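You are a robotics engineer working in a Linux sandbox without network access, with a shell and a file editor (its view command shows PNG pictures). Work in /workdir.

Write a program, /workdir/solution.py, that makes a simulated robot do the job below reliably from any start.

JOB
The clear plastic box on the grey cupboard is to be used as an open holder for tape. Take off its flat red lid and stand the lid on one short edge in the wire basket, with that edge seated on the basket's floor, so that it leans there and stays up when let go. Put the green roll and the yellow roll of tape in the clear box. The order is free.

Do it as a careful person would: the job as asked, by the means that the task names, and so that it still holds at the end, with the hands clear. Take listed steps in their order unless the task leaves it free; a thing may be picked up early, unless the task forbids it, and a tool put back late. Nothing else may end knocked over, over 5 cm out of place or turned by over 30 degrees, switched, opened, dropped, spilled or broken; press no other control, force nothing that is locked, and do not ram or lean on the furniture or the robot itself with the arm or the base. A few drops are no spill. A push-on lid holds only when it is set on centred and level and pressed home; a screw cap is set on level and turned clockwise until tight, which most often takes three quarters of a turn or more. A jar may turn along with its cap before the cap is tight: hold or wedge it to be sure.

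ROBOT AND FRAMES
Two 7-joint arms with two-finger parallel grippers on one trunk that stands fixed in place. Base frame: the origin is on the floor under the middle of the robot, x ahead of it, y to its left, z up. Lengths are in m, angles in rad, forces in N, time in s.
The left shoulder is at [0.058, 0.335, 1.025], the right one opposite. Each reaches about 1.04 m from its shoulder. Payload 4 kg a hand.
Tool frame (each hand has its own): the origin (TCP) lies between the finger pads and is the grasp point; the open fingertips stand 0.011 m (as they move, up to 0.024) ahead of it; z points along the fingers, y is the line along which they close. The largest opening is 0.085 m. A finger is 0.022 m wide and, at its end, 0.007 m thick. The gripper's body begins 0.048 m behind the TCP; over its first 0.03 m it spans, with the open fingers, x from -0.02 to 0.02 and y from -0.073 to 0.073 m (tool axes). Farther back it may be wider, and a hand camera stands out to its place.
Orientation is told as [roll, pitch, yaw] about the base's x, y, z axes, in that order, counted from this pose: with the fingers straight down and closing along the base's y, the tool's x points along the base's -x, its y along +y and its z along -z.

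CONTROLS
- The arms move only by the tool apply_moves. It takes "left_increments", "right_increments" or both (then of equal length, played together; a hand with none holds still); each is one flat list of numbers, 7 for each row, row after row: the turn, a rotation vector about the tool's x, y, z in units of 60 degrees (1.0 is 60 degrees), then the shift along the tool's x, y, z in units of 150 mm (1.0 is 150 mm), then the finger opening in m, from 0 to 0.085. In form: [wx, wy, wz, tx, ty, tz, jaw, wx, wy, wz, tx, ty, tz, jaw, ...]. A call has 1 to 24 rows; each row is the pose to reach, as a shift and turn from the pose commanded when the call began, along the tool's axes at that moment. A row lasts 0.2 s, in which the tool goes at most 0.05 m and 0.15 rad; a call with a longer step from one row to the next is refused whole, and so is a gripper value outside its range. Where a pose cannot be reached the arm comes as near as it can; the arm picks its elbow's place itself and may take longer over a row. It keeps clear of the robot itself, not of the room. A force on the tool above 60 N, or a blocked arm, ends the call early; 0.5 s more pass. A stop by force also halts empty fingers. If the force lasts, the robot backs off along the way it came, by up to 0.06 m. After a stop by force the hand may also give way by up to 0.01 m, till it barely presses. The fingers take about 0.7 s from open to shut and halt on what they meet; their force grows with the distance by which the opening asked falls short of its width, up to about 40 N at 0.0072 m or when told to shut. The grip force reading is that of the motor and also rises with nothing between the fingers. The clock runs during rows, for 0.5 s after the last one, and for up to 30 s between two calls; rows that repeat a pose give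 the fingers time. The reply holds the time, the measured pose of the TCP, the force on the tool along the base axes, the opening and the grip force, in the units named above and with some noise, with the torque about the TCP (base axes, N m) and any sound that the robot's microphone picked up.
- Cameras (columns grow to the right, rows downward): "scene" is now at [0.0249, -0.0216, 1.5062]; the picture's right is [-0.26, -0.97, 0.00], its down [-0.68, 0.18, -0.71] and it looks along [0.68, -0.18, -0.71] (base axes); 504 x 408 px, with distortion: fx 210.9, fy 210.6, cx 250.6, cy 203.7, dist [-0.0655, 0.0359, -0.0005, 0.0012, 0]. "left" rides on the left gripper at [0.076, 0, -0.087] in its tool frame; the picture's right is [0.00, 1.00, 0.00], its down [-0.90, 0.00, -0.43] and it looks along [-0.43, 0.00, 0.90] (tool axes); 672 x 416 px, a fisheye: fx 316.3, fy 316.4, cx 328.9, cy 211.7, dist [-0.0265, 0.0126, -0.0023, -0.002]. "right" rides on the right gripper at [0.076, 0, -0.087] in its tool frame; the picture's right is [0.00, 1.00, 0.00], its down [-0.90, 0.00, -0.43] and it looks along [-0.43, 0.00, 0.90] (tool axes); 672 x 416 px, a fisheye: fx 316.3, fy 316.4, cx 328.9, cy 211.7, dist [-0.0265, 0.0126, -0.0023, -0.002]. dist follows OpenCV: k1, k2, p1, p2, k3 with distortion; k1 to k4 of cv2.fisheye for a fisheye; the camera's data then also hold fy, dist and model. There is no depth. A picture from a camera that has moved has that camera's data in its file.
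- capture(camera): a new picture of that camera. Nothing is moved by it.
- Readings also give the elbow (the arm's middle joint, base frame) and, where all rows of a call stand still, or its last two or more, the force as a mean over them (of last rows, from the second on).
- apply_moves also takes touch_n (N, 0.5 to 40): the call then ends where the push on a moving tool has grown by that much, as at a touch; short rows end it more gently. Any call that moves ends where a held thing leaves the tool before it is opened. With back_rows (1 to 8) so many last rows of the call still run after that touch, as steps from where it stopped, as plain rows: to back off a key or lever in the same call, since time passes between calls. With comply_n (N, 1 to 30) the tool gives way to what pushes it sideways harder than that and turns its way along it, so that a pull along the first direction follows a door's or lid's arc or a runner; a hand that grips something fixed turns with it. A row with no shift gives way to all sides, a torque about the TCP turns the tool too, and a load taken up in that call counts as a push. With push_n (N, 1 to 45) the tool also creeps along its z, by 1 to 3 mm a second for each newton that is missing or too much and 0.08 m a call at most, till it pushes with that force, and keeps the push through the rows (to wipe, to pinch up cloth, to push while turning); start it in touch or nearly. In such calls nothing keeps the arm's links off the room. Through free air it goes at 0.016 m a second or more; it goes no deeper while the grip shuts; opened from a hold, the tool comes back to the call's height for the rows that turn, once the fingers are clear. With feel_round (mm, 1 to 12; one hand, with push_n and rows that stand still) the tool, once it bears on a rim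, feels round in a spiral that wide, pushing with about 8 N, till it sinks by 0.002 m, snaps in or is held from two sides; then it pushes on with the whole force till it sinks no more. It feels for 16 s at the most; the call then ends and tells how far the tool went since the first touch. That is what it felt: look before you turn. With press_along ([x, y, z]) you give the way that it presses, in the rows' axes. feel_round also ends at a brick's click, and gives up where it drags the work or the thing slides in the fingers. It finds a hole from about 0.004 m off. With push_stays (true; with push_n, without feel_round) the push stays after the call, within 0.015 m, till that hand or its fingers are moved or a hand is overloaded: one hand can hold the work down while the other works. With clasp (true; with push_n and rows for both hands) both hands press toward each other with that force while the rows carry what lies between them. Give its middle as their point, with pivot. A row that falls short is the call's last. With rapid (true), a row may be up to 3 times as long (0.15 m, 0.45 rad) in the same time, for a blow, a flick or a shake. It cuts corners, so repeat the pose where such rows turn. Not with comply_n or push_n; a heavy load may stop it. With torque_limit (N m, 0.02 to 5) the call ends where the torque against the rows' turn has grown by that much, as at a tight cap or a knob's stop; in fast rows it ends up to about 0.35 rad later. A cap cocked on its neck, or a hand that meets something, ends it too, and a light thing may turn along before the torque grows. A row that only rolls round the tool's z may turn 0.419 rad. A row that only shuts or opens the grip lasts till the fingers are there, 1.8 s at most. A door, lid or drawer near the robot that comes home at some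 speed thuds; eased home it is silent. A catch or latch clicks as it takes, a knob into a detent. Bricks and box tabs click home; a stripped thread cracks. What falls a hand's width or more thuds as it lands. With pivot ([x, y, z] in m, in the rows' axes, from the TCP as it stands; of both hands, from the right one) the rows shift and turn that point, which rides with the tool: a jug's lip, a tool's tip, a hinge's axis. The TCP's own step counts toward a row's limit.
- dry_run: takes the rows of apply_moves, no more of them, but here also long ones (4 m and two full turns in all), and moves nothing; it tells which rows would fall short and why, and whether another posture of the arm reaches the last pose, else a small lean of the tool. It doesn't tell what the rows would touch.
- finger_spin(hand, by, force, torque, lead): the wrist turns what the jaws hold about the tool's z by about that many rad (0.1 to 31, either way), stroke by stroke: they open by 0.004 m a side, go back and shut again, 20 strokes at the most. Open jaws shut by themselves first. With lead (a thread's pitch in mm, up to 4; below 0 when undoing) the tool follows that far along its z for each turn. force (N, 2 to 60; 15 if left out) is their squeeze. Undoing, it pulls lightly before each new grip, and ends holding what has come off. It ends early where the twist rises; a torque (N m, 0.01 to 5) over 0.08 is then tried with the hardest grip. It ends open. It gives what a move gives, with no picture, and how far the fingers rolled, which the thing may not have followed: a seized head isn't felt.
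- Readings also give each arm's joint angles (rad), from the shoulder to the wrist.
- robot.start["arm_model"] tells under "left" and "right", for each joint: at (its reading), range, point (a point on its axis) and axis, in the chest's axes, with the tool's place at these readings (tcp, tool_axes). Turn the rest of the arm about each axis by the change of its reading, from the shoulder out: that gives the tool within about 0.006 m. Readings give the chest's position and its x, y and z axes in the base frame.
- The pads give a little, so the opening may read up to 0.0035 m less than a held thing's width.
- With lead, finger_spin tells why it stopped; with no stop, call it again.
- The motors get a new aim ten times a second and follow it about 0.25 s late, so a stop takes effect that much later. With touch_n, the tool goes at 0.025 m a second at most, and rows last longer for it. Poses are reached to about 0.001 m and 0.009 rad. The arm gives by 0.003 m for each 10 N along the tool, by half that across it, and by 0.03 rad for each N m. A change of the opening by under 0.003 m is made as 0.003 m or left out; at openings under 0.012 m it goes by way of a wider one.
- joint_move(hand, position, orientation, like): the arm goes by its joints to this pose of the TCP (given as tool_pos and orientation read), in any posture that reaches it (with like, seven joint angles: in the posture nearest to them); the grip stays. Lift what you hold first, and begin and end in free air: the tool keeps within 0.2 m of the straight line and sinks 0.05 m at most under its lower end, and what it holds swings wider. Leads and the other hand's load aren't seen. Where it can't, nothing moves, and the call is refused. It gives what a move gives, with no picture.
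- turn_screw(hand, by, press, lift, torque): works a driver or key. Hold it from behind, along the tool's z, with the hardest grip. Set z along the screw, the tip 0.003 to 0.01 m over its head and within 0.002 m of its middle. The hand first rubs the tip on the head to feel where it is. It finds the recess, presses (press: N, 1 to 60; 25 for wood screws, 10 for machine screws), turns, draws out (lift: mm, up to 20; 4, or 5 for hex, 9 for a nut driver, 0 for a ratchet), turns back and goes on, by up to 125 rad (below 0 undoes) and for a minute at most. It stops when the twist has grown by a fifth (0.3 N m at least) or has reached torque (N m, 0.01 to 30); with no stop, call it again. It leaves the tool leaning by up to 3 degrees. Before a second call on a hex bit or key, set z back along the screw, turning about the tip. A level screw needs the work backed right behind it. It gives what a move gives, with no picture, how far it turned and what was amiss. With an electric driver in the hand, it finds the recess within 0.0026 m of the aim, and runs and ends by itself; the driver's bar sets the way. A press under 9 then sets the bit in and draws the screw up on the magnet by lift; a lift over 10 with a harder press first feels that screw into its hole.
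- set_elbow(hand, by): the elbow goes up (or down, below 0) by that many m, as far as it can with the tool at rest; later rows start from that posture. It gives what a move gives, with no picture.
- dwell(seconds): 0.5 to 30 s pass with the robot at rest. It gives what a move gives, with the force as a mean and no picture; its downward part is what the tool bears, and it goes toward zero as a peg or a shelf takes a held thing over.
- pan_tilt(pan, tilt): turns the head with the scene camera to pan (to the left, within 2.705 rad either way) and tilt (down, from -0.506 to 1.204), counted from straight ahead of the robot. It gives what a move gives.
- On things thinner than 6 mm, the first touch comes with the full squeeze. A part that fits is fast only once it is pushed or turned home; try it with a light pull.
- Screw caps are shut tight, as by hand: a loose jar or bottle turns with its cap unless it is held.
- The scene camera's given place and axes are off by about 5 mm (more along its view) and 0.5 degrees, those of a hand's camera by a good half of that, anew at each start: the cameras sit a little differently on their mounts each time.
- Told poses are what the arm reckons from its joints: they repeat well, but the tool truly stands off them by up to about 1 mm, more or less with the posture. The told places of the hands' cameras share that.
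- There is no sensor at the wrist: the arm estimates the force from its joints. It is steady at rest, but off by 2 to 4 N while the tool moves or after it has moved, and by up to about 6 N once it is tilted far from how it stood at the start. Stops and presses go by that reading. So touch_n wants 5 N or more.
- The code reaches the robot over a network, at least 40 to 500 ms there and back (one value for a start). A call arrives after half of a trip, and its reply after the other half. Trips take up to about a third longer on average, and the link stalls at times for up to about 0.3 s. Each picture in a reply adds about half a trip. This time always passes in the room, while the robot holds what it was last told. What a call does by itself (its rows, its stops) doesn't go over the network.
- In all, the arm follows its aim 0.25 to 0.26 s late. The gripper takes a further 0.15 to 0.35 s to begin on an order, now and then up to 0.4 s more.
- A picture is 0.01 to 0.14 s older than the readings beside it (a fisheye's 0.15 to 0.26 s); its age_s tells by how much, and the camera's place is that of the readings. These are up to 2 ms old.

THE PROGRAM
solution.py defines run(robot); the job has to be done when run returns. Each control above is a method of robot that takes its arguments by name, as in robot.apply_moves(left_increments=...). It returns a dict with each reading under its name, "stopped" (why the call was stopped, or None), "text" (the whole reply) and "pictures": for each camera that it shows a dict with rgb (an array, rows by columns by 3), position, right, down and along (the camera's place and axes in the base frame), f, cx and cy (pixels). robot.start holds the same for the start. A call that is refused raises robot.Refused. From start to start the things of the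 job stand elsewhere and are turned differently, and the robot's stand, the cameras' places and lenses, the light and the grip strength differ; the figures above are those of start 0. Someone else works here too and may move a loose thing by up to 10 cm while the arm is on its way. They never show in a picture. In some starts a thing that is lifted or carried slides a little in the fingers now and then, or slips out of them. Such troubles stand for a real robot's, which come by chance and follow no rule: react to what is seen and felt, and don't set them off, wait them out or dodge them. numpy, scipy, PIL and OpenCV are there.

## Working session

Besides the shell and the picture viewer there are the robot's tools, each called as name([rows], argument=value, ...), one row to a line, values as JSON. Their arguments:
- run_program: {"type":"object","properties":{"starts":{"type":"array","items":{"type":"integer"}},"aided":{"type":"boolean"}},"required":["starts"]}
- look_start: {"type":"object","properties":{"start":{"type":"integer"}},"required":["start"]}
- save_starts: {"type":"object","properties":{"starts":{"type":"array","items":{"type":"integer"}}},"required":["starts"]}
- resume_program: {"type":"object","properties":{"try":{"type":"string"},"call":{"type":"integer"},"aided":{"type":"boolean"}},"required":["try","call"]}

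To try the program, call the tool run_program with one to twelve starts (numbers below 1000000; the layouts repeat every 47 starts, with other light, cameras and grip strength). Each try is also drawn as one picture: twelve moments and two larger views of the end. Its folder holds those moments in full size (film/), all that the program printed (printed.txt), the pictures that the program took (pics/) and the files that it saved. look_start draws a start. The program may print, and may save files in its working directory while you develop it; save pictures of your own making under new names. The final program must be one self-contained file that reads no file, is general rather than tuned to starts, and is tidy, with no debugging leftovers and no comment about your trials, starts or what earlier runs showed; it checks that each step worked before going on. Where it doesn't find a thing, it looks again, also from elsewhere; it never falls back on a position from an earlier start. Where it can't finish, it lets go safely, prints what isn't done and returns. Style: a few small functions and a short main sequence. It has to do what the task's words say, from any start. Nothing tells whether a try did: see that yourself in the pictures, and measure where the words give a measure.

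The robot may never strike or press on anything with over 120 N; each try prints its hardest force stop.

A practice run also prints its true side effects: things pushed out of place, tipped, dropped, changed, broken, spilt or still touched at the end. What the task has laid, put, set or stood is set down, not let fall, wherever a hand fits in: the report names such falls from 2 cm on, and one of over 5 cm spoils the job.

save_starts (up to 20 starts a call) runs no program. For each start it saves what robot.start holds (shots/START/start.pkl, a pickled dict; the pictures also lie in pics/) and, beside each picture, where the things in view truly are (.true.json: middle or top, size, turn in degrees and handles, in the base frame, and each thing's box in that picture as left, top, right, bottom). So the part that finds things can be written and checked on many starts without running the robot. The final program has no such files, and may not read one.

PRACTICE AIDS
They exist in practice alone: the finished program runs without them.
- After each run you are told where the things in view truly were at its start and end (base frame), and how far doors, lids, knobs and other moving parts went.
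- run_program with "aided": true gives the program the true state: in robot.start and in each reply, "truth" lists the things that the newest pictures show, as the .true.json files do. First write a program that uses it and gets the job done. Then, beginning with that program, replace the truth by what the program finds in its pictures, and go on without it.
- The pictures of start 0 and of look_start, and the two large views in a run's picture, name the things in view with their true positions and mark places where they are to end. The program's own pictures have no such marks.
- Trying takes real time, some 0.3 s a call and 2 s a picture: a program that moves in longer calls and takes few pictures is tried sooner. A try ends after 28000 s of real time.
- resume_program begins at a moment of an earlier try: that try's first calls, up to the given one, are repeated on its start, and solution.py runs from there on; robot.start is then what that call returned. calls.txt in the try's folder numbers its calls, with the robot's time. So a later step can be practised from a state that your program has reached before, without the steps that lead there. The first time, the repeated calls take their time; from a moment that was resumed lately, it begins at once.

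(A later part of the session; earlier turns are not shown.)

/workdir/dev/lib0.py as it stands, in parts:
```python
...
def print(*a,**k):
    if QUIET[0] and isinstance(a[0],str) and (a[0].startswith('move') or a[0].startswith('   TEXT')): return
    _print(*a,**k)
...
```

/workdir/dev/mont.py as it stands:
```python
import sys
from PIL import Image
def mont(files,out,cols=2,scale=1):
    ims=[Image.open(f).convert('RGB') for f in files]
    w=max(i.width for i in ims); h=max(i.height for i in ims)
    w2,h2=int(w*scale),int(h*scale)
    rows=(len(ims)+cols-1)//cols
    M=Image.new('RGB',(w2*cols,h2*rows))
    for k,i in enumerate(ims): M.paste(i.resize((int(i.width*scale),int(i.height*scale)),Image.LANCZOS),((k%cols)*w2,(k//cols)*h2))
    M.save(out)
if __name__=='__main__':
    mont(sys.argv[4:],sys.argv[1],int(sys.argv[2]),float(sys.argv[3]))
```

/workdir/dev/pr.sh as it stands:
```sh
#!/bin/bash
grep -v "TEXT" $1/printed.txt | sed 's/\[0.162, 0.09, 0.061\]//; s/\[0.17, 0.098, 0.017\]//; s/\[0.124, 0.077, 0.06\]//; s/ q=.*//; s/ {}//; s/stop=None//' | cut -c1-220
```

```bash
cd /workdir && dev/pr.sh runs/025_start13 | cut -c1-200; python3 dev/mont.py m.png 2 1.4 $(ls runs/025_start13/pics/*.png | tail -4)
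```

```text
14 [ 0.2 -0.3 -0.8] [0.8629 0.009  0.9117] lid [0.862, 0.009, 0.911] y-69.0 t70 [0.829, 0.994] | wire basket [0.877, 0.01, 0.83] y136.0 t0 [0.8, 0.86]
8 [ 1.  -0.3 -1.4] [0.8617 0.0111 0.9059] lid [0.861, 0.011, 0.906] y-69.0 t70 [0.823, 0.988] | wire basket [0.877, 0.01, 0.83] y136.0 t0 [0.8, 0.86]
4 [ 0.4 -0.7 -1.1] [0.8614 0.0124 0.9026] lid [0.861, 0.012, 0.902] y-69.0 t70 [0.82, 0.985] | wire basket [0.877, 0.01, 0.83] y136.0 t0 [0.8, 0.86]
2 [-0.3 -0.7 -0.2] [0.8613 0.0124 0.9004] lid [0.861, 0.012, 0.9] y-69.0 t70 [0.817, 0.983] | wire basket [0.877, 0.01, 0.83] y136.0 t0 [0.8, 0.86]
0 [ 0.3 -1.3 -0.2] [0.8616 0.0138 0.8984] lid [0.861, 0.013, 0.898] y-69.0 t70 [0.816, 0.981] | wire basket [0.877, 0.01, 0.83] y136.0 t0 [0.8, 0.86]
-1.5 [ 0.9 -1.1  1.2] [0.8616 0.0137 0.8979] lid [0.861, 0.013, 0.898] y-69.0 t70 [0.815, 0.98] | wire basket [0.877, 0.009, 0.83] y136.0 t0 [0.8, 0.861]
-3 [ 0.  -1.4  1.9] [0.8612 0.0144 0.8971] lid [0.86, 0.014, 0.897] y-69.0 t69 [0.814, 0.979] | wire basket [0.876, 0.01, 0.83] y137.0 t0 [0.8, 0.86]
-4.5 [-0.3 -1.8  3. ] [0.8613 0.0147 0.8971] lid [0.86, 0.014, 0.897] y-70.0 t69 [0.814, 0.979] | wire basket [0.876, 0.01, 0.83] y137.0 t0 [0.8, 0.86]
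-6 [0.4 0.2 5.2] [0.861  0.0146 0.8971] lid [0.86, 0.014, 0.897] y-71.0 t69 [0.814, 0.979] | wire basket [0.876, 0.01, 0.83] y137.0 t0 [0.8, 0.86]
jaw 0.021 lid [0.862, 0.011, 0.895] y-69.0 t67 [0.812, 0.978] | wire basket [0.876, 0.011, 0.83] y137.0 t0 [0.8, 0.86]
jaw 0.028 lid [0.862, 0.01, 0.894] y-69.0 t66 [0.812, 0.977] | wire basket [0.876, 0.011, 0.83] y137.0 t0 [0.8, 0.86]
jaw 0.04 lid [0.864, 0.007, 0.893] y-69.0 t63 [0.812, 0.974] | wire basket [0.876, 0.011, 0.83] y136.0 t0 [0.8, 0.86]
jaw 0.06 lid [0.866, 0.003, 0.89] y-69.0 t58 [0.812, 0.969] | wire basket [0.876, 0.01, 0.83] y136.0 t0 [0.8, 0.86]
lid [0.903, -0.018, 0.845] y-40.0 t19 [0.809, 0.881] | wire basket [0.876, 0.01, 0.83] y135.0 t0 [0.8, 0.86]
lid [0.903, -0.018, 0.845] y-40.0 t19 [0.809, 0.881] | wire basket [0.876, 0.01, 0.83] y135.0 t0 [0.8, 0.86]
   STOP None err 0.0267 0.01 [-0.03, 1.318, -0.56, 1.527, 0.239, -0.96, 0.459]
```

View /workdir/m.png

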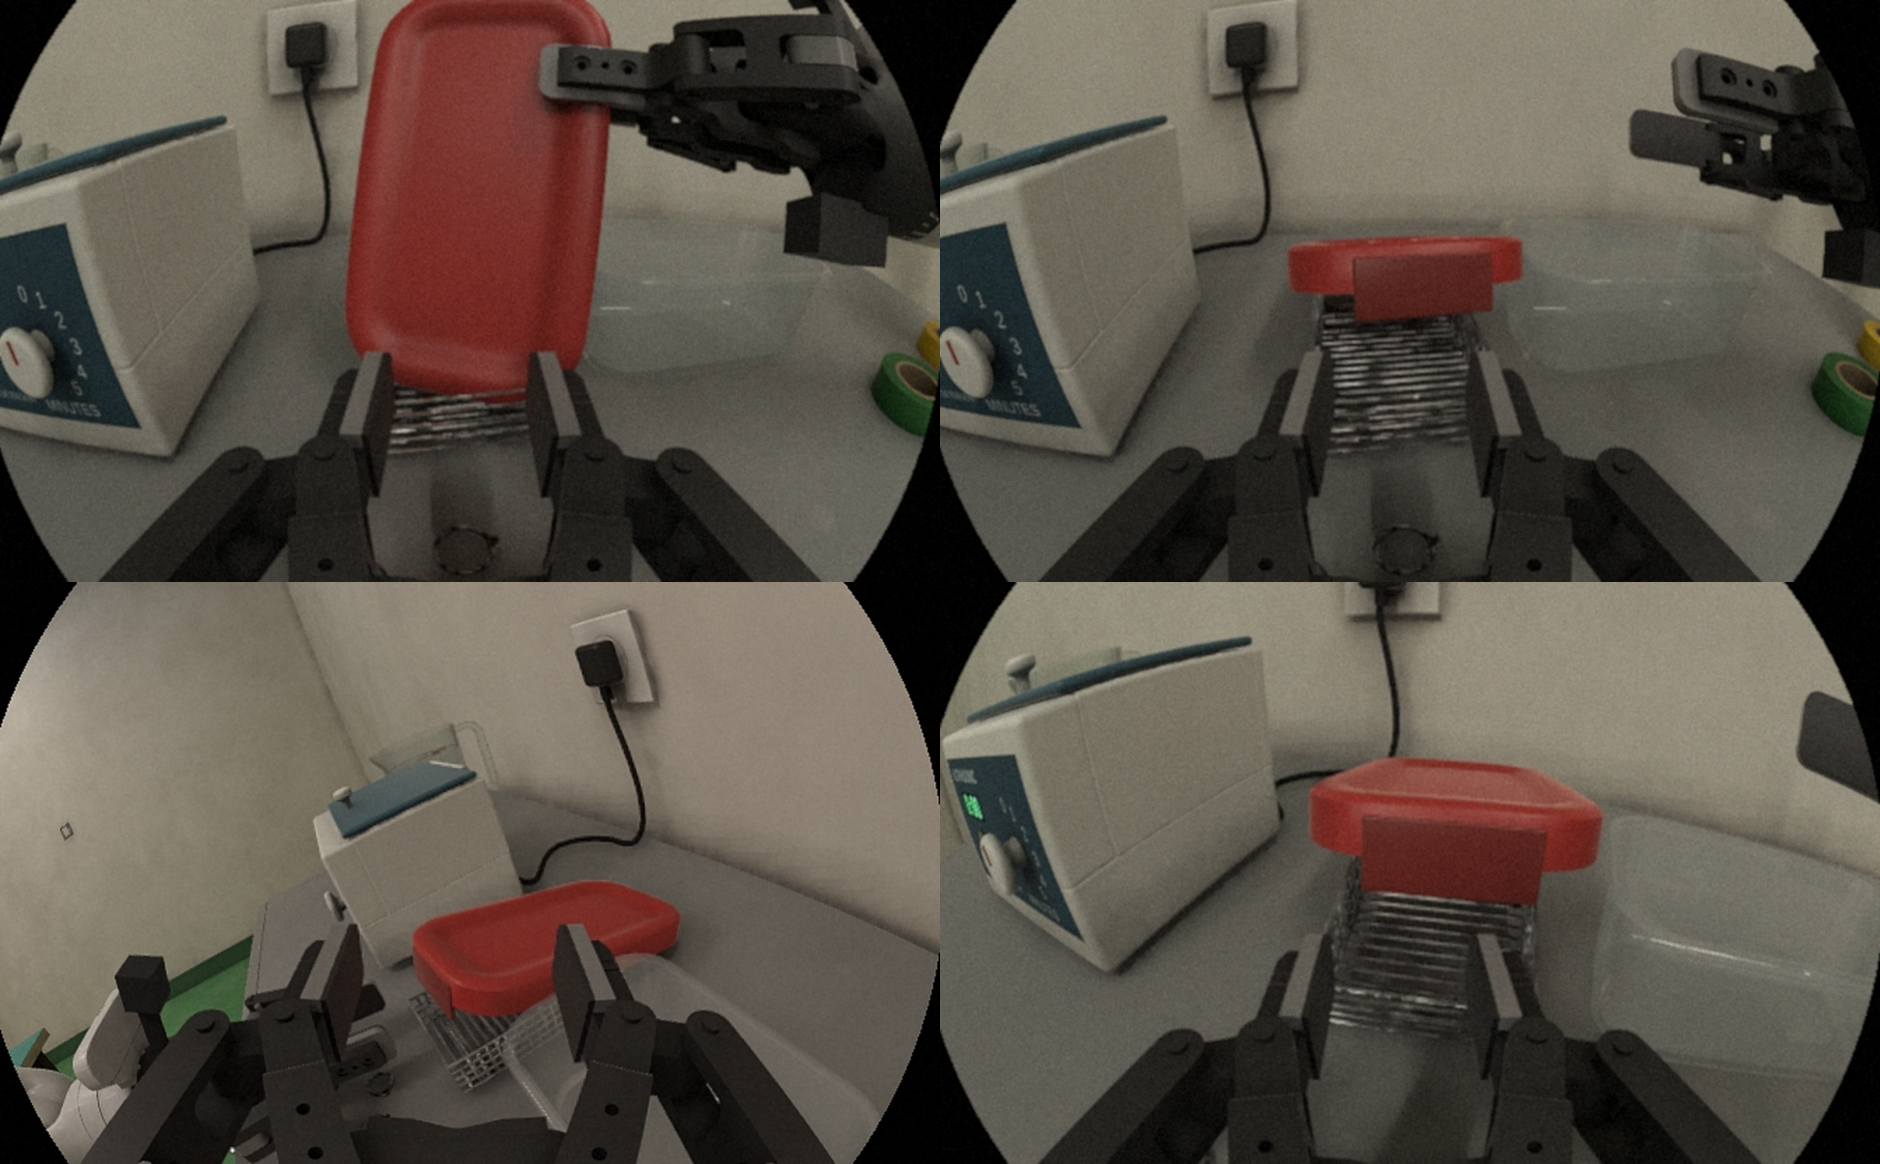

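```bash
cd /workdir && cat > dev/dyn.py <<'EOF'
"""batch rigid-body sim of the lid in the (fixed) basket, mm and s"""
import numpy as np
from scipy.spatial.transform import Rotation as Rot
R00=np.array([[1,0,0],[0,0,-1],[0,1,0.]])
LX,LY,H,FL=57,33.5,32,7
s2=np.sqrt(.5)
def planes(L):
    L=np.array(L,float)
    while len(L)<7: L=np.vstack([L,L[-1]])
    return L
OUT=[[1,0,0,49],[-1,0,0,49],[0,-1,0,0],[s2,-s2,0,19*s2],[-s2,-s2,0,19*s2]]
BODY=planes(OUT+[[0,0,-1,0],[0,0,1,17]])
PLATE=planes(OUT+[[0,0,-1,0],[0,0,1,7]])
FLAP=planes([[1,0,0,25],[-1,0,0,25],[0,-1,0,.5],[0,1,0,2],[0,0,-1,-6],[0,0,1,28]])
def skirt(i,j,k):
    o=np.array(OUT[i],float); inner=-o; inner[3]+=2
    return planes([o,inner,OUT[j],OUT[k],[0,0,-1,0],[0,0,1,17]])
SK=[skirt(0,3,3),skirt(1,4,4),skirt(3,0,2),skirt(4,1,2)]
def pairs():
    P=[]
    rim=[([-LX-5,LY,H],[LX+5,LY,H]),([-LX-5,-LY,H],[LX+5,-LY,H]),([LX,-LY-5,H],[LX,LY+5,H])]
    for s in rim: P+=[(s,0,BODY),(s,0,FLAP)]
    for s in[([0,36,30],[0,30,58.5]),([0,-36,30],[0,-30,58.5]),([0,-30,58.5],[0,30,58.5])]:
        P+=[(s,1.6,q) for q in[PLATE]+SK]
    return np.array([p[0][0] for p in P],float),np.array([p[0][1] for p in P],float),np.array([p[1] for p in P],float),np.array([p[2] for p in P])
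SA,SB,SR,PL=pairs()
NAMES=['y+','y+flap','y-','y-flap','end','endflap']+[f'{a}:{b}' for a in('post+','post-','bar') for b in('plate','sk+','sk-','ch+','ch-')]
LP=np.array([[s*19,0,c] for s in(1,-1) for c in(0,17)]+[[s*25,-.5,c] for s in(1,-1) for c in(6,28)],float)
NAMES+=[f'{w}:v{i}' for w in('floor','xwall','ywall') for i in range(8)]
COM=np.array([0,85,6.5]); INERT=np.array([2600.,850.,3350.])
def pose(X):
    X=np.atleast_2d(X); R=Rot.from_euler('ZXY',np.radians(X[:,3:6])).as_matrix()@R00
    return X[:,:3]+R@COM,R
def unpose(c,R): return np.column_stack([c-R@COM,np.degrees(Rot.from_matrix(R@R00.T).as_euler('ZXY'))])
def contacts(c,R):
    """gap, point, normal (force direction on the lid), world"""
    t=c-R@COM
    A=np.einsum('nsj,njk->nsk',SA[None]-t[:,None],R); D=np.einsum('sj,njk->nsk',SB-SA,R)
    al=np.einsum('nsk,spk->nsp',A,PL[...,:3])-PL[...,3]; be=np.einsum('nsk,spk->nsp',D,PL[...,:3])+1e-9
    bi=np.where(be>0,be,np.nan)[...,:,None]; bj=np.where(be<=0,be,np.nan)[...,None,:]
    w=-bj/(bi-bj); val=w*al[...,:,None]+(1-w)*al[...,None,:]
    val=np.nan_to_num(val,nan=-1e9).reshape(*al.shape[:2],-1); k=val.argmax(-1); i,j=k//7,k%7
    g=lambda a,i:np.take_along_axis(a,i[...,None],-1)[...,0]
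    b1,b2,a1,a2=g(be,i),g(be,j),g(al,i),g(al,j); den=np.where(np.abs(b1-b2)<1e-12,1e-12,b1-b2)
    u=(a2-a1)/den; w=(-b2/den)[...,None]; S=np.arange(len(SA))[None]
    n=w*PL[S,i,:3]+(1-w)*PL[S,j,:3]
    uc=np.clip(u,0,1); f=al+be*uc[...,None]; m=f.argmax(-1); d=f.max(-1)
    end=(uc!=u)|(np.linalg.norm(n,axis=-1)<0.05)
    n=np.where(end[...,None],PL[S,m,:3],n); nn=np.linalg.norm(n,axis=-1)
    d=d/nn-SR; n=-np.einsum('njk,nsk->nsj',R,n/nn[...,None])
    p=SA+uc[...,None]*(SB-SA)+n*SR[:,None]
    W=t[:,None]+np.einsum('njk,vk->nvj',R,LP); N=len(c)
    low=np.where(W[...,2]<H-1,0,50.)
    nx=np.zeros((N,8,3)); nx[...,0]=-np.sign(W[...,0]); ny=np.zeros((N,8,3)); ny[...,1]=-np.sign(W[...,1]); nz=np.zeros((N,8,3)); nz[...,2]=1
    return (np.concatenate([d,W[...,2]-FL,LX-np.abs(W[...,0])+low,LY-np.abs(W[...,1])+low],1),np.concatenate([p,W,W,W],1),np.concatenate([n,nz,nx,ny],1))
def simulate(X,mu,T=0.8,dt=4e-4,hold=0.0,damp=3.0):
    """hold: time for which the orientation is kept while it sinks (frictionless sideways)"""
    c,R=pose(X); N=len(c); v=np.zeros((N,3)); om=np.zeros((N,3)); k=1.5e5; cd=120.
    mu=np.broadcast_to(mu,(N,))[:,None]; st=None
    for it in range(int((T+hold)/dt)):
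        held=it*dt<hold
        if it%2==0:
            d,p,n=contacts(c,R); r=p-c[:,None]
            if st is None: st=np.zeros_like(p)
        vp=v[:,None]+np.cross(om[:,None],r); vn=(vp*n).sum(-1)
        if it%2: d=d+vn*dt
        fn=np.where((d<0)&(d>-2.5),np.maximum(-k*d-cd*vn,0),0)
        vt=vp-vn[...,None]*n; st=st+vt*dt; st-=n*(st*n).sum(-1)[...,None]
        ft=-k*0.6*st-cd*0.5*vt; lim=(0 if held else mu)*fn; m=np.linalg.norm(ft,axis=-1)+1e-9; sc=np.minimum(1,lim/m)
        ft*=sc[...,None]; st=np.where((sc<1)[...,None],-ft/(k*0.6),st)
        F=fn[...,None]*n+ft; Fs=F.sum(1); Fs[:,2]-=9810; tau=np.cross(r,F).sum(1)
        v=(v+dt*Fs)*(1-dt*(80 if held else damp))
        if not held:
            om=(om+dt*np.einsum('njk,nk->nj',R,np.einsum('nj,njk->nk',tau,R)/INERT))*(1-dt*damp)
        dead=R[:,2,1]<0.45; v[dead]=0; om[dead]=0
        c=c+v*dt; R=Rot.from_rotvec(om*dt).as_matrix()@R
    W=(c-R@COM)[:,None]+np.einsum('njk,vk->nvj',R,LP)
    return dict(X=unpose(c,R),ok=(R[:,2,1]>0.46)&(np.linalg.norm(om,axis=1)<0.15),gap=W[...,2].min(1)-FL,tilt=np.degrees(np.arccos(R[:,2,1])),fn=fn,com=c,
                gap2=np.maximum(W[:,LP[:,0]>0,2].min(1),W[:,LP[:,0]<0,2].min(1))-FL)
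def describe(o,i): return f"{o['X'][i].round(1)} gap {o['gap'][i]:.1f}/{o['gap2'][i]:.1f} tilt {o['tilt'][i]:.0f} com {o['com'][i].round(0)} "+' '.join(f"{NAMES[j]}={o['fn'][i,j]/9810:.2f}" for j in np.nonzero(o['fn'][i]>50)[0])
EOF
cat > dev/srch.py <<'EOF'
import sys,pickle,time; sys.path.insert(0,'dev')
from dyn import *
np.set_printoptions(suppress=True,linewidth=220)
def sink(X):
    """lower along the lid's long axis until first contact; shift sideways greedily"""
    X=X.copy(); rng=np.random.default_rng(1)
    for it in range(260):
        Y=X+np.column_stack([rng.normal(0,1.0,(len(X),2)),-np.abs(rng.normal(0,1.0,len(X))),np.zeros((len(X),3))])*(2 if it<80 else 0.6 if it<180 else 0.2)
        ok=contacts(*pose(Y))[0].min(1)>0; X[ok]=Y[ok]
    return X
if __name__=='__main__':
    seed=int(sys.argv[1]); mu=float(sys.argv[2]); rng=np.random.default_rng(seed); N=6000
    X=np.column_stack([rng.uniform(0,52,N),rng.uniform(-22,22,N),rng.uniform(18,32,N),rng.choice([0,-180],N)+rng.uniform(45,90,N),rng.uniform(-30,30,N),rng.uniform(-35,35,N)])
    X=X[contacts(*pose(X))[0].min(1)>0][:600]; print(len(X)); t=time.time(); X=sink(X); print(time.time()-t)
    o=simulate(X,mu,T=0.9); o['X0']=X; pickle.dump(o,open(f'/tmp/dyn_{seed}_{mu}.pkl','wb')); print(time.time()-t,o['ok'].sum())
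    for i in [i for i in np.argsort(o['gap']) if o['ok'][i]][:25]: print(X[i].round(0),'->',describe(o,i))
EOF
export OMP_NUM_THREADS=1; (python3 dev/srch.py 1 0.35 > /tmp/a.txt 2>&1 & python3 dev/srch.py 1 0.8 > /tmp/b.txt 2>&1; wait); cat /tmp/a.txt /tmp/b.txt
```

```text
176
2.041299819946289
12.07096791267395 16
[ 48.   4.  19. -96.   2.   6.] -> [ 48.6   3.6  19.6 -95.9   5.    6.6] gap 6.8/12.5 tilt 8 com [ 34.  -5. 103.] y+=0.49 y-=0.70
[ 19.   8.  19.  85.  -4. -10.] -> [ 19.    8.1  19.1  85.   -3.5 -10. ] gap 7.6/15.4 tilt 11 com [ 19.  -7. 103.] y+=0.51 y-=0.69
[  38.    8.   22. -114.   -7.   14.] -> [  29.7    5.9   15.5 -123.4  -30.     2.9] gap 7.7/9.4 tilt 30 com [ 58. -18.  92.] y+=0.64 y+flap=1.24 y-=0.95 end=1.25
[ 25.  10.  20.  71. -13. -15.] -> [ 25.1   9.7  19.2  72.  -14.3 -13.1] gap 7.8/16.4 tilt 19 com [  6.  -4. 101.] y+=0.69 y-=0.75 endflap=0.30 post-:plate=0.12 bar:plate=0.12
[19.  5. 18. 90.  1. -7.] -> [19.   5.5 18.2 89.8 -0.2 -6.6] gap 7.9/13.4 tilt 7 com [ 25.  -4. 103.] y+=0.54 y-=0.61
[ 4.  3. 19. 86.  4. -2.] -> [ 3.9  2.5 18.8 85.5  4.7 -1.4] gap 8.4/9.6 tilt 5 com [ 17.  -1. 103.] y+=0.56 y-=0.59
[ 10. -22.  27.  90.   1.  26.] -> [ 10.2 -21.6  26.8  90.   -0.1  25.6] gap 8.6/28.0 tilt 26 com [ 17.  15. 103.] y+=0.65 y-flap=0.35
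[ 6. -3. 18. 90.  2.  4.] -> [ 6.3 -2.8 17.6 89.9 -0.2  3.4] gap 8.7/11.6 tilt 3 com [ 13.   2. 103.] y+=0.66 y-=0.52
[22.  5. 18. 67. -6. -5.] -> [21.9  4.8 17.4 67.2 -7.1 -4.2] gap 8.8/11.8 tilt 8 com [ 16.   1. 102.] y+=0.70 y-=0.74 post-:plate=0.12 bar:plate=0.12 xwall:v5=0.32
[ 33.   2.  18. -91.   1.   3.] -> [ 32.1   2.   17.6 -91.3  -1.3   2.4] gap 9.1/11.2 tilt 3 com [ 27.  -1. 103.] y+=0.60 y-=0.60
[ 17.  12.  24.  76.  -7. -19.] -> [ 17.3  11.6  23.8  76.6  -9.1 -18.5] gap 9.4/22.7 tilt 21 com [  5. -13. 104.] y+flap=0.31 y-=0.72 post-:plate=0.12 bar:plate=0.12
[ 34.   1.  20.  63. -20.  -5.] -> [ 36.6  -1.2  17.2  69.3 -28.2  -1.9] gap 9.6/10.7 tilt 28 com [ 3.  8. 95.] y+=0.85 y-=0.79 endflap=0.34 post-:plate=0.17 bar:plate=0.17 xwall:v1=0.45
[ 10. -10.  25.  83.  -3.  18.] -> [ 10.  -10.4  24.8  83.5  -2.2  18.3] gap 9.7/23.8 tilt 18 com [ 16.  16. 106.] y+=0.71 y-flap=0.28
[ 33.  -0.  18. -90.  -3.  -1.] -> [ 33.9  -0.5  17.5 -90.2  -0.2  -0.6] gap 9.7/10.2 tilt 1 com [ 28.   0. 102.] y+=0.60 y-=0.55
[ 22.  -2.  18.  73. -15.   2.] -> [ 25.6  -1.7  17.6  76.2 -21.8   0.4] gap 10.4/10.7 tilt 22 com [ 1.  5. 99.] y+=0.84 y-=0.63 post-:plate=0.21 bar:plate=0.21 xwall:v5=0.59
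[ 14. -15.  26.  63.  -6.  24.] -> [ 23.  -22.   26.8  76.2 -30.5  25.3] gap 12.8/26.8 tilt 39 com [-1. 21. 96.] y+=0.99 y-=0.30 endflap=0.81 post-:plate=0.24 bar:plate=0.24
176
1.5191421508789062
11.652392864227295 22
[  39.  -13.   21. -122.    9.   -7.] -> [  48.4  -12.9   29.7 -115.1   41.3   -2.9] gap 2.9/4.9 tilt 41 com [-5. 17. 89.] y+=0.90 y-=0.83 post-:plate=0.43 bar:plate=0.43 xwall:v2=0.72
[ 48.   4.  19. -96.   2.   6.] -> [ 48.6   3.6  19.6 -95.9   5.    6.6] gap 6.8/12.5 tilt 8 com [ 34.  -5. 103.] y+=0.46 y-=0.41
[ 19.   8.  19.  85.  -4. -10.] -> [ 19.1   8.1  19.1  85.   -3.5 -10. ] gap 7.6/15.4 tilt 11 com [ 19.  -7. 103.] y+=0.34 y-=0.57
[ 25.  10.  20.  71. -13. -15.] -> [ 24.7  10.2  19.5  72.1 -13.7 -13.7] gap 7.7/16.9 tilt 19 com [  6.  -5. 101.] y+=0.50 y-=0.67 post-:plate=0.19 bar:plate=0.19
[ 14.  11.  22.  79.  -3. -14.] -> [ 14.8  10.4  20.1  79.4  -8.2 -13.4] gap 7.8/17.5 tilt 16 com [  6.  -8. 103.] y+=0.46 y-=0.79 post-:plate=0.08 bar:plate=0.08 ywall:v4=0.21
[19.  5. 18. 90.  1. -7.] -> [19.   5.5 18.2 89.8 -0.2 -6.6] gap 7.9/13.4 tilt 7 com [ 25.  -4. 103.] y+=0.36 y-=0.52
[19.  8. 19. 69. -2. -7.] -> [20.3  7.5 18.3 69.2 -5.8 -7.7] gap 8.1/13.9 tilt 10 com [ 14.  -2. 103.] y+=0.47 y-=0.45 post-:plate=0.13 bar:plate=0.13
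[ 4.  3. 19. 86.  4. -2.] -> [ 3.9  2.6 18.8 85.5  4.7 -1.4] gap 8.4/9.6 tilt 5 com [ 17.  -1. 103.] y+=0.39 y-=0.44
[ 10. -22.  27.  90.   1.  26.] -> [ 10.2 -21.6  26.8  90.   -0.1  25.6] gap 8.6/28.0 tilt 26 com [ 17.  15. 103.] y+=0.65 y-flap=0.33
[ 6. -3. 18. 90.  2.  4.] -> [ 6.3 -2.8 17.7 89.8 -0.   3.4] gap 8.7/11.7 tilt 3 com [ 13.   2. 103.] y+=0.46 y-=0.38
[22.  5. 18. 67. -6. -5.] -> [22.3  3.6 17.2 68.6 -9.5 -3.6] gap 9.0/11.4 tilt 10 com [ 13.   1. 102.] y+=0.56 y-=0.59 post-:plate=0.10 bar:plate=0.10 xwall:v5=0.34
[ 17.  12.  24.  76.  -7. -19.] -> [ 16.9  11.6  23.8  76.2  -8.1 -18.5] gap 9.3/22.7 tilt 20 com [  6. -13. 104.] y+flap=0.32 y-=0.74 post-:plate=0.10 bar:plate=0.10
[ 34.   1.  20.  63. -20.  -5.] -> [ 36.4  -1.   17.   68.8 -27.6  -2.2] gap 9.4/10.7 tilt 28 com [ 4.  8. 95.] y+=0.78 y-=0.57 post-:plate=0.26 bar:plate=0.26 xwall:v1=0.60
[ 10. -10.  25.  83.  -3.  18.] -> [ 10.  -10.4  24.8  83.5  -2.2  18.3] gap 9.7/23.8 tilt 18 com [ 16.  16. 106.] y+=0.69 y-flap=0.27
[ 33.  -0.  18. -90.  -3.  -1.] -> [ 33.9  -0.5  17.5 -90.3  -0.3  -0.6] gap 9.7/10.3 tilt 1 com [ 28.   0. 102.] y+=0.49 y-=0.35
[23. -1. 18. 79. -4.  3.] -> [ 25.1  -1.5  17.1  78.5 -13.1   0.9] gap 9.8/10.5 tilt 13 com [ 13.   2. 101.] y+=0.85 y-=0.69 xwall:v5=0.57
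[ 16.  23.  27.  81.  -8. -27.] -> [ 17.1  23.3  27.   82.1 -14.2 -26.9] gap 10.1/28.3 tilt 30 com [ -0. -13. 102.] y+=0.50 y-=0.61 post-:plate=0.21 bar:plate=0.21
[ 22.  -2.  18.  73. -15.   2.] -> [ 25.3  -1.5  17.4  75.6 -20.9   0.1] gap 10.3/10.4 tilt 21 com [ 2.  5. 99.] y+=0.65 y-=0.57 post-:plate=0.22 bar:plate=0.22 xwall:v5=0.49
[ 14. -15.  26.  63.  -6.  24.] -> [ 21.1 -17.2  24.5  68.9 -21.4  22. ] gap 10.5/24.1 tilt 30 com [ 11.  21. 100.] y+=0.87 y-=0.25 post-:plate=0.18 bar:plate=0.18 xwall:v5=0.45
[  36.   -2.   19. -125.  -18.    4.] -> [  35.    -1.6   19.1 -125.4  -22.4    2.9] gap 11.2/13.0 tilt 23 com [ 54. -20. 100.] y-=1.06 end=0.89 ywall:v7=1.08
[ 24.  -4.  20.  77. -22.   6.] -> [ 28.8  -5.   19.6  82.5 -31.1   4.8] gap 11.2/14.0 tilt 31 com [-8.  7. 96.] y+=1.07 y-=0.66 endflap=0.85 post-:plate=0.08 bar:plate=0.08
[ 21.  -7.  23.  74. -17.  13.] -> [ 25.   -7.6  22.4  77.9 -26.4  12. ] gap 11.9/18.9 tilt 29 com [ -2.  16. 100.] y+=0.90 post-:plate=0.24 bar:plate=0.24 xwall:v5=0.84
```

```bash
cd /workdir && cat > dev/srch2.py <<'EOF'
import sys,pickle,time; sys.path.insert(0,'dev')
from dyn import *
np.set_printoptions(suppress=True,linewidth=220)
def gap(X):
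    c,R=pose(X); return ((c-R@COM)[:,None]+np.einsum('njk,vk->nvj',R,LP))[...,2].min(1)-FL
def sink(X,rng,turn=0.0):
    X=X.copy(); N=len(X)
    for it in range(400):
        s=2.5 if it<120 else 0.8 if it<300 else 0.25
        Y=X+np.column_stack([rng.normal(0,1.0,(N,2)),rng.normal(-0.3,0.4,N),rng.normal(0,turn,(N,3))])*s
        ok=(contacts(*pose(Y))[0].min(1)>0)&(Y[:,2]<X[:,2]+0.1*s); X[ok]=Y[ok]
    return X
if __name__=='__main__':
    seed=int(sys.argv[1]); rng=np.random.default_rng(seed); N=60000
    X=np.column_stack([rng.uniform(-5,55,N),rng.uniform(-28,28,N),rng.uniform(20,40,N),rng.choice([0,-180],N)+rng.uniform(40,90,N),rng.uniform(-45,45,N),rng.uniform(-45,45,N)])
    X=np.vstack([x[(contacts(*pose(x))[0].min(1)>0)&(gap(x)<21)] for x in np.array_split(X,30)])[:3000]; print(len(X)); t=time.time()
    X=np.vstack([sink(x,rng,0.25) for x in np.array_split(X,6)]); g=gap(X); print(time.time()-t,np.histogram(g,[-1,1,3,5,7,9,12,20])[0])
    X=X[g<8.5]; pickle.dump(X,open(f'/tmp/deep_{seed}.pkl','wb'))
    for mu in(0.4,0.7):
        o=simulate(X,mu,T=1.2); o['X0']=X; pickle.dump(o,open(f'/tmp/dyn2_{seed}_{mu}.pkl','wb')); print('mu',mu,len(X),time.time()-t,o['ok'].sum())
        for i in [i for i in np.argsort(o['gap']) if o['ok'][i]][:16]: print(X[i].round(0),'->',describe(o,i))
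EOF
export OMP_NUM_THREADS=1; (python3 dev/srch2.py 1 > /tmp/a.txt 2>&1 & python3 dev/srch2.py 2 > /tmp/b.txt 2>&1; wait); cat /tmp/a.txt /tmp/b.txt
```

```text
1321
15.609348058700562 [ 11  26  80 196 327 512 169]
mu 0.4 540 57.20100164413452 41
[  39.  -15.   23. -118.    9.  -13.] -> [  49.2  -12.3   32.8 -111.6   46.2   -4.3] gap 3.9/6.5 tilt 46 com [-9. 18. 87.] y+=1.24 end=1.06 post-:plate=0.43 bar:plate=0.43 ywall:v4=1.04
[  38.  -13.   21. -121.    7.  -11.] -> [  38.   -13.4   20.7 -120.8    8.8   -9.8] gap 4.7/13.1 tilt 13 com [ 29.   9. 102.] y+=0.78 y-=0.74 post-:ch+=0.30
[  28.  -22.   28. -109.    8.  -23.] -> [  27.5  -22.3   27.5 -108.6    8.2  -22.9] gap 6.4/25.4 tilt 24 com [ 21.  15. 104.] y+=0.70 y-flap=0.30
[14. -5. 20. 83.  5.  9.] -> [14.  -5.2 20.  83.5  4.8  8.8] gap 6.4/14.0 tilt 10 com [ 29.   6. 103.] y+=0.78 y-=0.63
[  36.  -12.   19. -120.    2.  -10.] -> [  36.3  -11.9   19.2 -120.5    2.   -10. ] gap 6.4/14.9 tilt 10 com [ 36.   6. 103.] y+=0.73 y-=0.64 end=0.09
[ 33.   6.  21. -96.   5.  10.] -> [ 33.2   5.7  20.  -95.8   4.2   9.2] gap 6.5/14.5 tilt 10 com [ 19.  -7. 103.] y+=0.52 y-=0.69
[  35.  -13.   20. -121.    1.  -12.] -> [  33.6  -12.2   18.9 -121.7   -1.3  -11.4] gap 6.6/15.6 tilt 11 com [ 39.   5. 102.] y+=0.46 y-=0.53 end=0.36
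[ 6. -6. 23. 84.  8. 11.] -> [ 7.4 -5.  19.8 85.   4.4  8. ] gap 6.7/13.6 tilt 9 com [ 21.   6. 103.] y+=0.69 y-=0.47
[ -5.  -9.  23. -93.   6. -12.] -> [ -5.5  -7.1  19.9 -94.4   5.6  -6.9] gap 6.7/12.6 tilt 9 com [-19.   4. 103.] y+=0.73 y-=0.63
[ 33.   9.  23. -86.   7.  12.] -> [ 32.5   6.8  19.9 -85.1   6.2   6.3] gap 6.7/12.1 tilt 9 com [ 18.  -4. 103.] y+=0.53 y-=0.64
[ 29.   6.  20. -95.   3.   9.] -> [ 29.4   5.9  19.7 -94.7   3.4   8.9] gap 6.7/14.4 tilt 10 com [ 17.  -6. 103.] y+=0.64 y-=0.77
[10.  7. 20. 86.  7. -7.] -> [10.   7.2 19.8 86.   5.2 -7.1] gap 6.7/12.9 tilt 9 com [ 23.  -4. 103.] y+=0.54 y-=0.62
[13. -4. 19. 84.  1.  6.] -> [12.2 -3.9 19.6 83.9  4.7  7. ] gap 6.8/12.8 tilt 8 com [ 27.   5. 103.] y+=0.58 y-=0.52
[  33.  -16.   22. -122.    2.  -16.] -> [  32.5  -15.    20.9 -121.8    0.1  -15.3] gap 6.8/18.9 tilt 15 com [ 39.   8. 103.] y+=0.35 y-=0.46 end=0.43 post-:ch+=0.11
[25. -5. 23. 83.  4. 12.] -> [25.  -3.5 19.5 83.9  4.9  6.5] gap 6.8/12.5 tilt 8 com [ 40.   5. 103.] y+=0.64 y-=0.50
[-23.   5.  20. -95.   4.   8.] -> [-22.8   5.2  19.6 -94.8   3.6   8.1] gap 6.8/13.8 tilt 9 com [-36.  -6. 103.] y+=0.62 y-=0.75
mu 0.7 540 98.015709400177 73
[  49.   -4.   25. -120.   28.   10.] -> [  49.2   -4.8   26.  -118.7   32.7    7.8] gap 0.6/6.3 tilt 33 com [-1. 10. 93.] y+=0.72 y-=0.71 post-:plate=0.31 bar:plate=0.31 xwall:v2=0.81
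[  47.   -2.   23. -122.   14.   11.] -> [  49.1   -5.5   25.9 -118.7   32.9    7. ] gap 0.7/5.8 tilt 34 com [-1. 10. 93.] y+=0.73 y-=0.77 post-:plate=0.32 bar:plate=0.32 xwall:v2=0.86
[  29.  -26.   28. -117.    5.  -27.] -> [  26.   -34.8   36.9 -118.5   32.8  -40.3] gap 0.9/28.1 tilt 50 com [17. 33. 88.] y+=0.69 y-flap=2.52 end=0.45 post-:ch+=2.54
[  49.   -5.   23. -115.   23.    5.] -> [  49.4   -6.1   27.3 -117.1   35.8    5.8] gap 1.5/5.6 tilt 36 com [-3. 11. 92.] y+=0.80 y-=0.69 post-:plate=0.32 bar:plate=0.32 xwall:v2=0.91
[  47.   -2.   23. -121.   12.   11.] -> [  49.8   -5.4   28.  -116.4   36.9    6.2] gap 1.7/6.0 tilt 37 com [-4. 11. 92.] y+=0.91 y-=0.67 post-:plate=0.31 bar:plate=0.31 xwall:v2=1.03
[  46.  -10.   22. -120.   23.   -0.] -> [  48.2  -10.2   25.5 -119.    33.9    2.1] gap 1.7/3.2 tilt 34 com [ 0. 13. 92.] y+=0.75 y-=0.81 post-:plate=0.33 bar:plate=0.33 xwall:v2=0.69
[  45.   -9.   24. -123.   17.    4.] -> [  47.7  -12.9   26.  -118.9   35.2   -0.9] gap 2.1/2.8 tilt 35 com [ 1. 15. 92.] y+=0.63 y-=0.76 post-:plate=0.38 bar:plate=0.38 xwall:v2=0.53
[  32.  -30.   32. -120.   23.  -30.] -> [  32.5  -30.    32.9 -119.2   24.7  -30.4] gap 2.3/25.3 tilt 38 com [22. 25. 97.] y-flap=1.68 end=0.59 post-:ch+=1.70
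[  41.  -11.   21. -120.   13.   -6.] -> [  48.4  -11.9   28.3 -116.3   38.9   -1. ] gap 3.0/3.7 tilt 39 com [-3. 15. 90.] y+=0.79 y-=0.72 post-:plate=0.38 bar:plate=0.38 xwall:v2=0.88
[  48.  -10.   26. -116.   34.    1.] -> [  48.8  -10.3   28.1 -116.3   38.3    0.8] gap 3.0/3.6 tilt 38 com [-4. 14. 91.] y+=0.77 y-=0.70 post-:plate=0.36 bar:plate=0.36 xwall:v2=0.88
[  39.  -15.   23. -118.    9.  -13.] -> [  40.5  -15.2   23.8 -118.6   18.7  -10.3] gap 3.2/11.6 tilt 21 com [ 19.  14. 101.] y+=0.84 post-:ch+=0.47 ywall:v4=0.85
[  43.  -12.   22. -117.   16.   -6.] -> [  48.6  -12.    29.4 -115.2   40.7   -1.8] gap 3.2/4.4 tilt 41 com [-5. 16. 90.] y+=0.89 y-=0.66 post-:plate=0.37 bar:plate=0.37 xwall:v2=1.03
[  47.  -12.   25. -114.   27.   -4.] -> [  49.3  -12.2   32.6 -111.7   46.    -4.1] gap 3.8/6.3 tilt 46 com [-9. 18. 87.] y+=1.23 y-=0.08 end=1.04 post-:plate=0.43 bar:plate=0.43 ywall:v4=1.10
[  46.  -16.   31. -127.   28.    5.] -> [  49.3  -12.2   32.6 -111.7   46.    -4.1] gap 3.9/6.3 tilt 46 com [-9. 18. 87.] y+=1.23 end=0.98 post-:plate=0.38 bar:plate=0.38 ywall:v4=0.55
[  48.   -9.   24. -116.   28.    1.] -> [  49.4   -9.8   30.3 -113.7   42.2    0.1] gap 4.1/4.2 tilt 42 com [-7. 15. 89.] y+=0.97 y-=0.62 post-:plate=0.35 bar:plate=0.35 xwall:v2=1.15
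[  38.  -13.   21. -121.    7.  -11.] -> [  38.5  -13.6   21.  -120.5   10.2   -9.7] gap 4.4/12.8 tilt 14 com [ 28.  10. 102.] y+=0.68 y-=0.50 post-:ch+=0.28
1291
18.96766495704651 [ 10  17  98 193 349 483 141]
mu 0.4 546 60.54410934448242 41
[  44.  -13.   23. -119.   22.   -6.] -> [  49.3  -12.1   32.8 -111.3   46.4   -4.1] gap 3.9/6.4 tilt 47 com [-10.  17.  86.] y+=1.30 y-=0.38 end=1.11 post-:plate=0.38 bar:plate=0.38 ywall:v4=0.88
[  39.  -16.   26. -118.   11.  -16.] -> [  38.2  -16.    23.  -120.5   12.2  -13.1] gap 4.1/15.2 tilt 18 com [ 27.  13. 103.] y+=0.82 y-=0.64 post-:ch+=0.39 ywall:v4=0.25
[  53.    3.   20. -100.    7.    7.] -> [  54.4    2.7   22.9 -100.    15.4    7.4] gap 4.9/11.1 tilt 17 com [ 24.  -3. 102.] y+=1.02 y-=0.96 xwall:v2=0.67
[ 41.   5.  21. -98.   7.  10.] -> [ 40.5   4.6  20.3 -98.1   6.    8.8] gap 6.1/13.7 tilt 11 com [ 24.  -6. 103.] y+=0.47 y-=0.66
[19. -5. 20. 83.  3.  8.] -> [18.9 -4.9 20.1 82.8  5.2  8.7] gap 6.3/13.9 tilt 10 com [ 34.   6. 103.] y+=0.53 y-=0.56
[ 35.   5.  20. -97.   5.   9.] -> [ 35.5   4.9  20.  -96.8   5.    8.6] gap 6.4/13.8 tilt 10 com [ 20.  -6. 103.] y+=0.59 y-=0.75
[18. -4. 24. 80.  6. 13.] -> [18.9 -1.7 19.8 81.3  7.2  5.4] gap 6.5/11.1 tilt 9 com [ 37.   4. 103.] y+=0.69 y-=0.57
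[  33.  -16.   22. -122.    2.  -17.] -> [  32.7  -15.8   21.7 -121.8    1.5  -16.1] gap 6.5/19.5 tilt 16 com [ 38.   9. 103.] y+=0.55 y-=0.54 end=0.29 post-:ch+=0.09
[22. -6. 21. 84.  4. 10.] -> [22.5 -5.6 19.9 84.5  4.   8.9] gap 6.6/14.3 tilt 10 com [ 36.   6. 103.] y+=0.67 y-=0.49
[ 8. -5. 20. 85.  3.  8.] -> [ 7.9 -5.4 19.8 84.7  3.9  8.5] gap 6.7/14.0 tilt 9 com [ 21.   6. 103.] y+=0.74 y-=0.57
[ 34.   6.  21. -96.   1.  10.] -> [ 33.9   4.9  19.6 -95.3   4.    8. ] gap 6.7/13.7 tilt 9 com [ 21.  -6. 103.] y+=0.47 y-=0.65
[24. -5. 20. 85.  5.  8.] -> [23.9 -4.6 19.6 84.5  4.2  7.6] gap 6.7/13.3 tilt 9 com [ 38.   5. 103.] y+=0.67 y-=0.54
[ 45.  -9.  23. -93.   6. -12.] -> [ 45.2  -6.6  19.7 -94.4   5.5  -6.2] gap 6.8/12.2 tilt 8 com [ 31.   4. 103.] y+=0.73 y-=0.65
[ 52.  -6.  20. -94.   7.  -6.] -> [ 52.   -6.3  19.6 -94.1   5.1  -6.1] gap 7.0/12.2 tilt 8 com [ 39.   4. 103.] y+=0.62 y-=0.53
[ 29.  -8.  19. -89.  -4. -10.] -> [ 29.7  -7.9  19.5 -88.7   0.9 -10.1] gap 7.2/15.6 tilt 10 com [ 22.   7. 103.] y+=0.72 y-=0.52
[14. -7. 30. 63. 10. 25.] -> [13.5 -6.6 30.2 63.4 10.3 25.4] gap 7.2/28.2 tilt 27 com [ 48.  17. 105.] y+=0.73 y-flap=0.26
mu 0.7 546 98.85183119773865 76
[  49.   -2.   23. -120.   22.   11.] -> [  49.4   -2.5   24.4 -118.7   27.2    9.9] gap 0.3/8.0 tilt 29 com [ 4.  6. 96.] y+=1.06 y-=1.14 post-:sk+=0.78 xwall:v2=1.07
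[  29.  -27.   28. -118.    7.  -29.] -> [  27.1  -34.1   34.6 -118.5   28.   -38.4] gap 0.4/27.8 tilt 46 com [20. 30. 90.] y+=0.64 y-flap=1.50 end=0.46 post-:ch+=1.30
[  49.   -2.   25. -120.   24.   13.] -> [  49.7   -3.4   26.8 -118.    33.5    9. ] gap 0.7/7.2 tilt 35 com [-2.  9. 93.] y+=1.29 y-=1.23 post-:sk+=0.91 xwall:v2=1.41
[  48.   -8.   23. -119.   26.    4.] -> [  48.5   -8.2   25.3 -119.1   33.     4.3] gap 1.1/4.2 tilt 33 com [ 0. 11. 93.] y+=0.74 y-=0.82 post-:plate=0.30 bar:plate=0.30 xwall:v2=0.88
[  43.   -5.   19. -120.    9.    2.] -> [  49.3   -6.6   27.1 -117.3   35.6    5.2] gap 1.5/5.2 tilt 36 com [-3. 12. 92.] y+=0.79 y-=0.74 post-:plate=0.31 bar:plate=0.31 xwall:v2=0.96
[  47.   -4.   23. -119.   24.    7.] -> [  49.8   -5.1   28.  -116.5   36.7    6.6] gap 1.6/6.2 tilt 37 com [-4. 11. 92.] y+=0.79 y-=0.72 post-:plate=0.34 bar:plate=0.34 xwall:v2=0.88
[  45.   -2.   20. -119.   12.    6.] -> [  50.7   -3.6   29.5 -115.2   39.     7.6] gap 1.9/7.1 tilt 40 com [-7. 11. 91.] y+=1.11 y-=0.74 end=1.16 post-:plate=0.25 bar:plate=0.25
[  44.  -13.   23. -119.   22.   -6.] -> [  47.8  -13.5   27.4 -117.7   37.5   -2.2] gap 2.2/3.7 tilt 38 com [-1. 16. 91.] y+=0.86 y-=0.73 post-:plate=0.38 bar:plate=0.38 xwall:v2=0.67
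[  42.  -14.   23. -118.   19.   -8.] -> [  45.9  -13.8   28.3 -116.8   37.2   -4.1] gap 2.5/5.4 tilt 37 com [-2. 17. 92.] y+=0.69 post-:plate=0.47 bar:plate=0.47 ywall:v4=1.09
[  31.  -25.   28. -120.    9.  -24.] -> [  32.2  -27.1   29.2 -119.5   17.7  -26.8] gap 2.5/24.0 tilt 32 com [26. 21. 99.] y+=0.45 y-flap=0.87 end=0.30 post-:ch+=0.69
[  40.  -15.   24. -117.   17.  -11.] -> [  42.   -14.2   25.4 -116.3   26.5   -7.1] gap 2.7/8.2 tilt 27 com [ 8. 15. 98.] y+=0.87 post-:ch+=0.84 ywall:v4=1.35
[  47.   -2.   23. -119.   11.   11.] -> [  50.6   -5.4   30.2 -114.    41.3    5. ] gap 2.7/6.0 tilt 42 com [-8. 12. 90.] y+=1.26 y-=0.73 end=1.30 post-:plate=0.21 bar:plate=0.21
[  34.  -27.   29. -125.   16.  -22.] -> [  34.3  -26.5   30.  -119.9   19.9  -25.8] gap 2.8/23.3 tilt 32 com [ 25.  22. 100.] y+=0.53 y-flap=0.92 end=0.17 post-:ch+=0.72
[  35.  -28.   30. -129.   14.  -19.] -> [  36.1  -26.7   31.9 -119.2   23.9  -26.6] gap 2.9/23.4 tilt 35 com [23. 24. 99.] y+=0.63 y-flap=1.02 post-:ch+=0.79
[  45.   -8.   22. -118.   21.    2.] -> [  49.5   -8.3   29.2 -114.8   40.1    2.3] gap 3.1/4.6 tilt 40 com [-6. 14. 90.] y+=0.90 y-=0.68 post-:plate=0.34 bar:plate=0.34 xwall:v2=1.04
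[  48.  -11.   27. -123.   30.    7.] -> [  48.6  -11.4   28.4 -116.1   39.    -0.5] gap 3.2/3.6 tilt 39 com [-4. 15. 90.] y+=0.68 y-=0.78 post-:plate=0.39 bar:plate=0.39 xwall:v2=0.76
```

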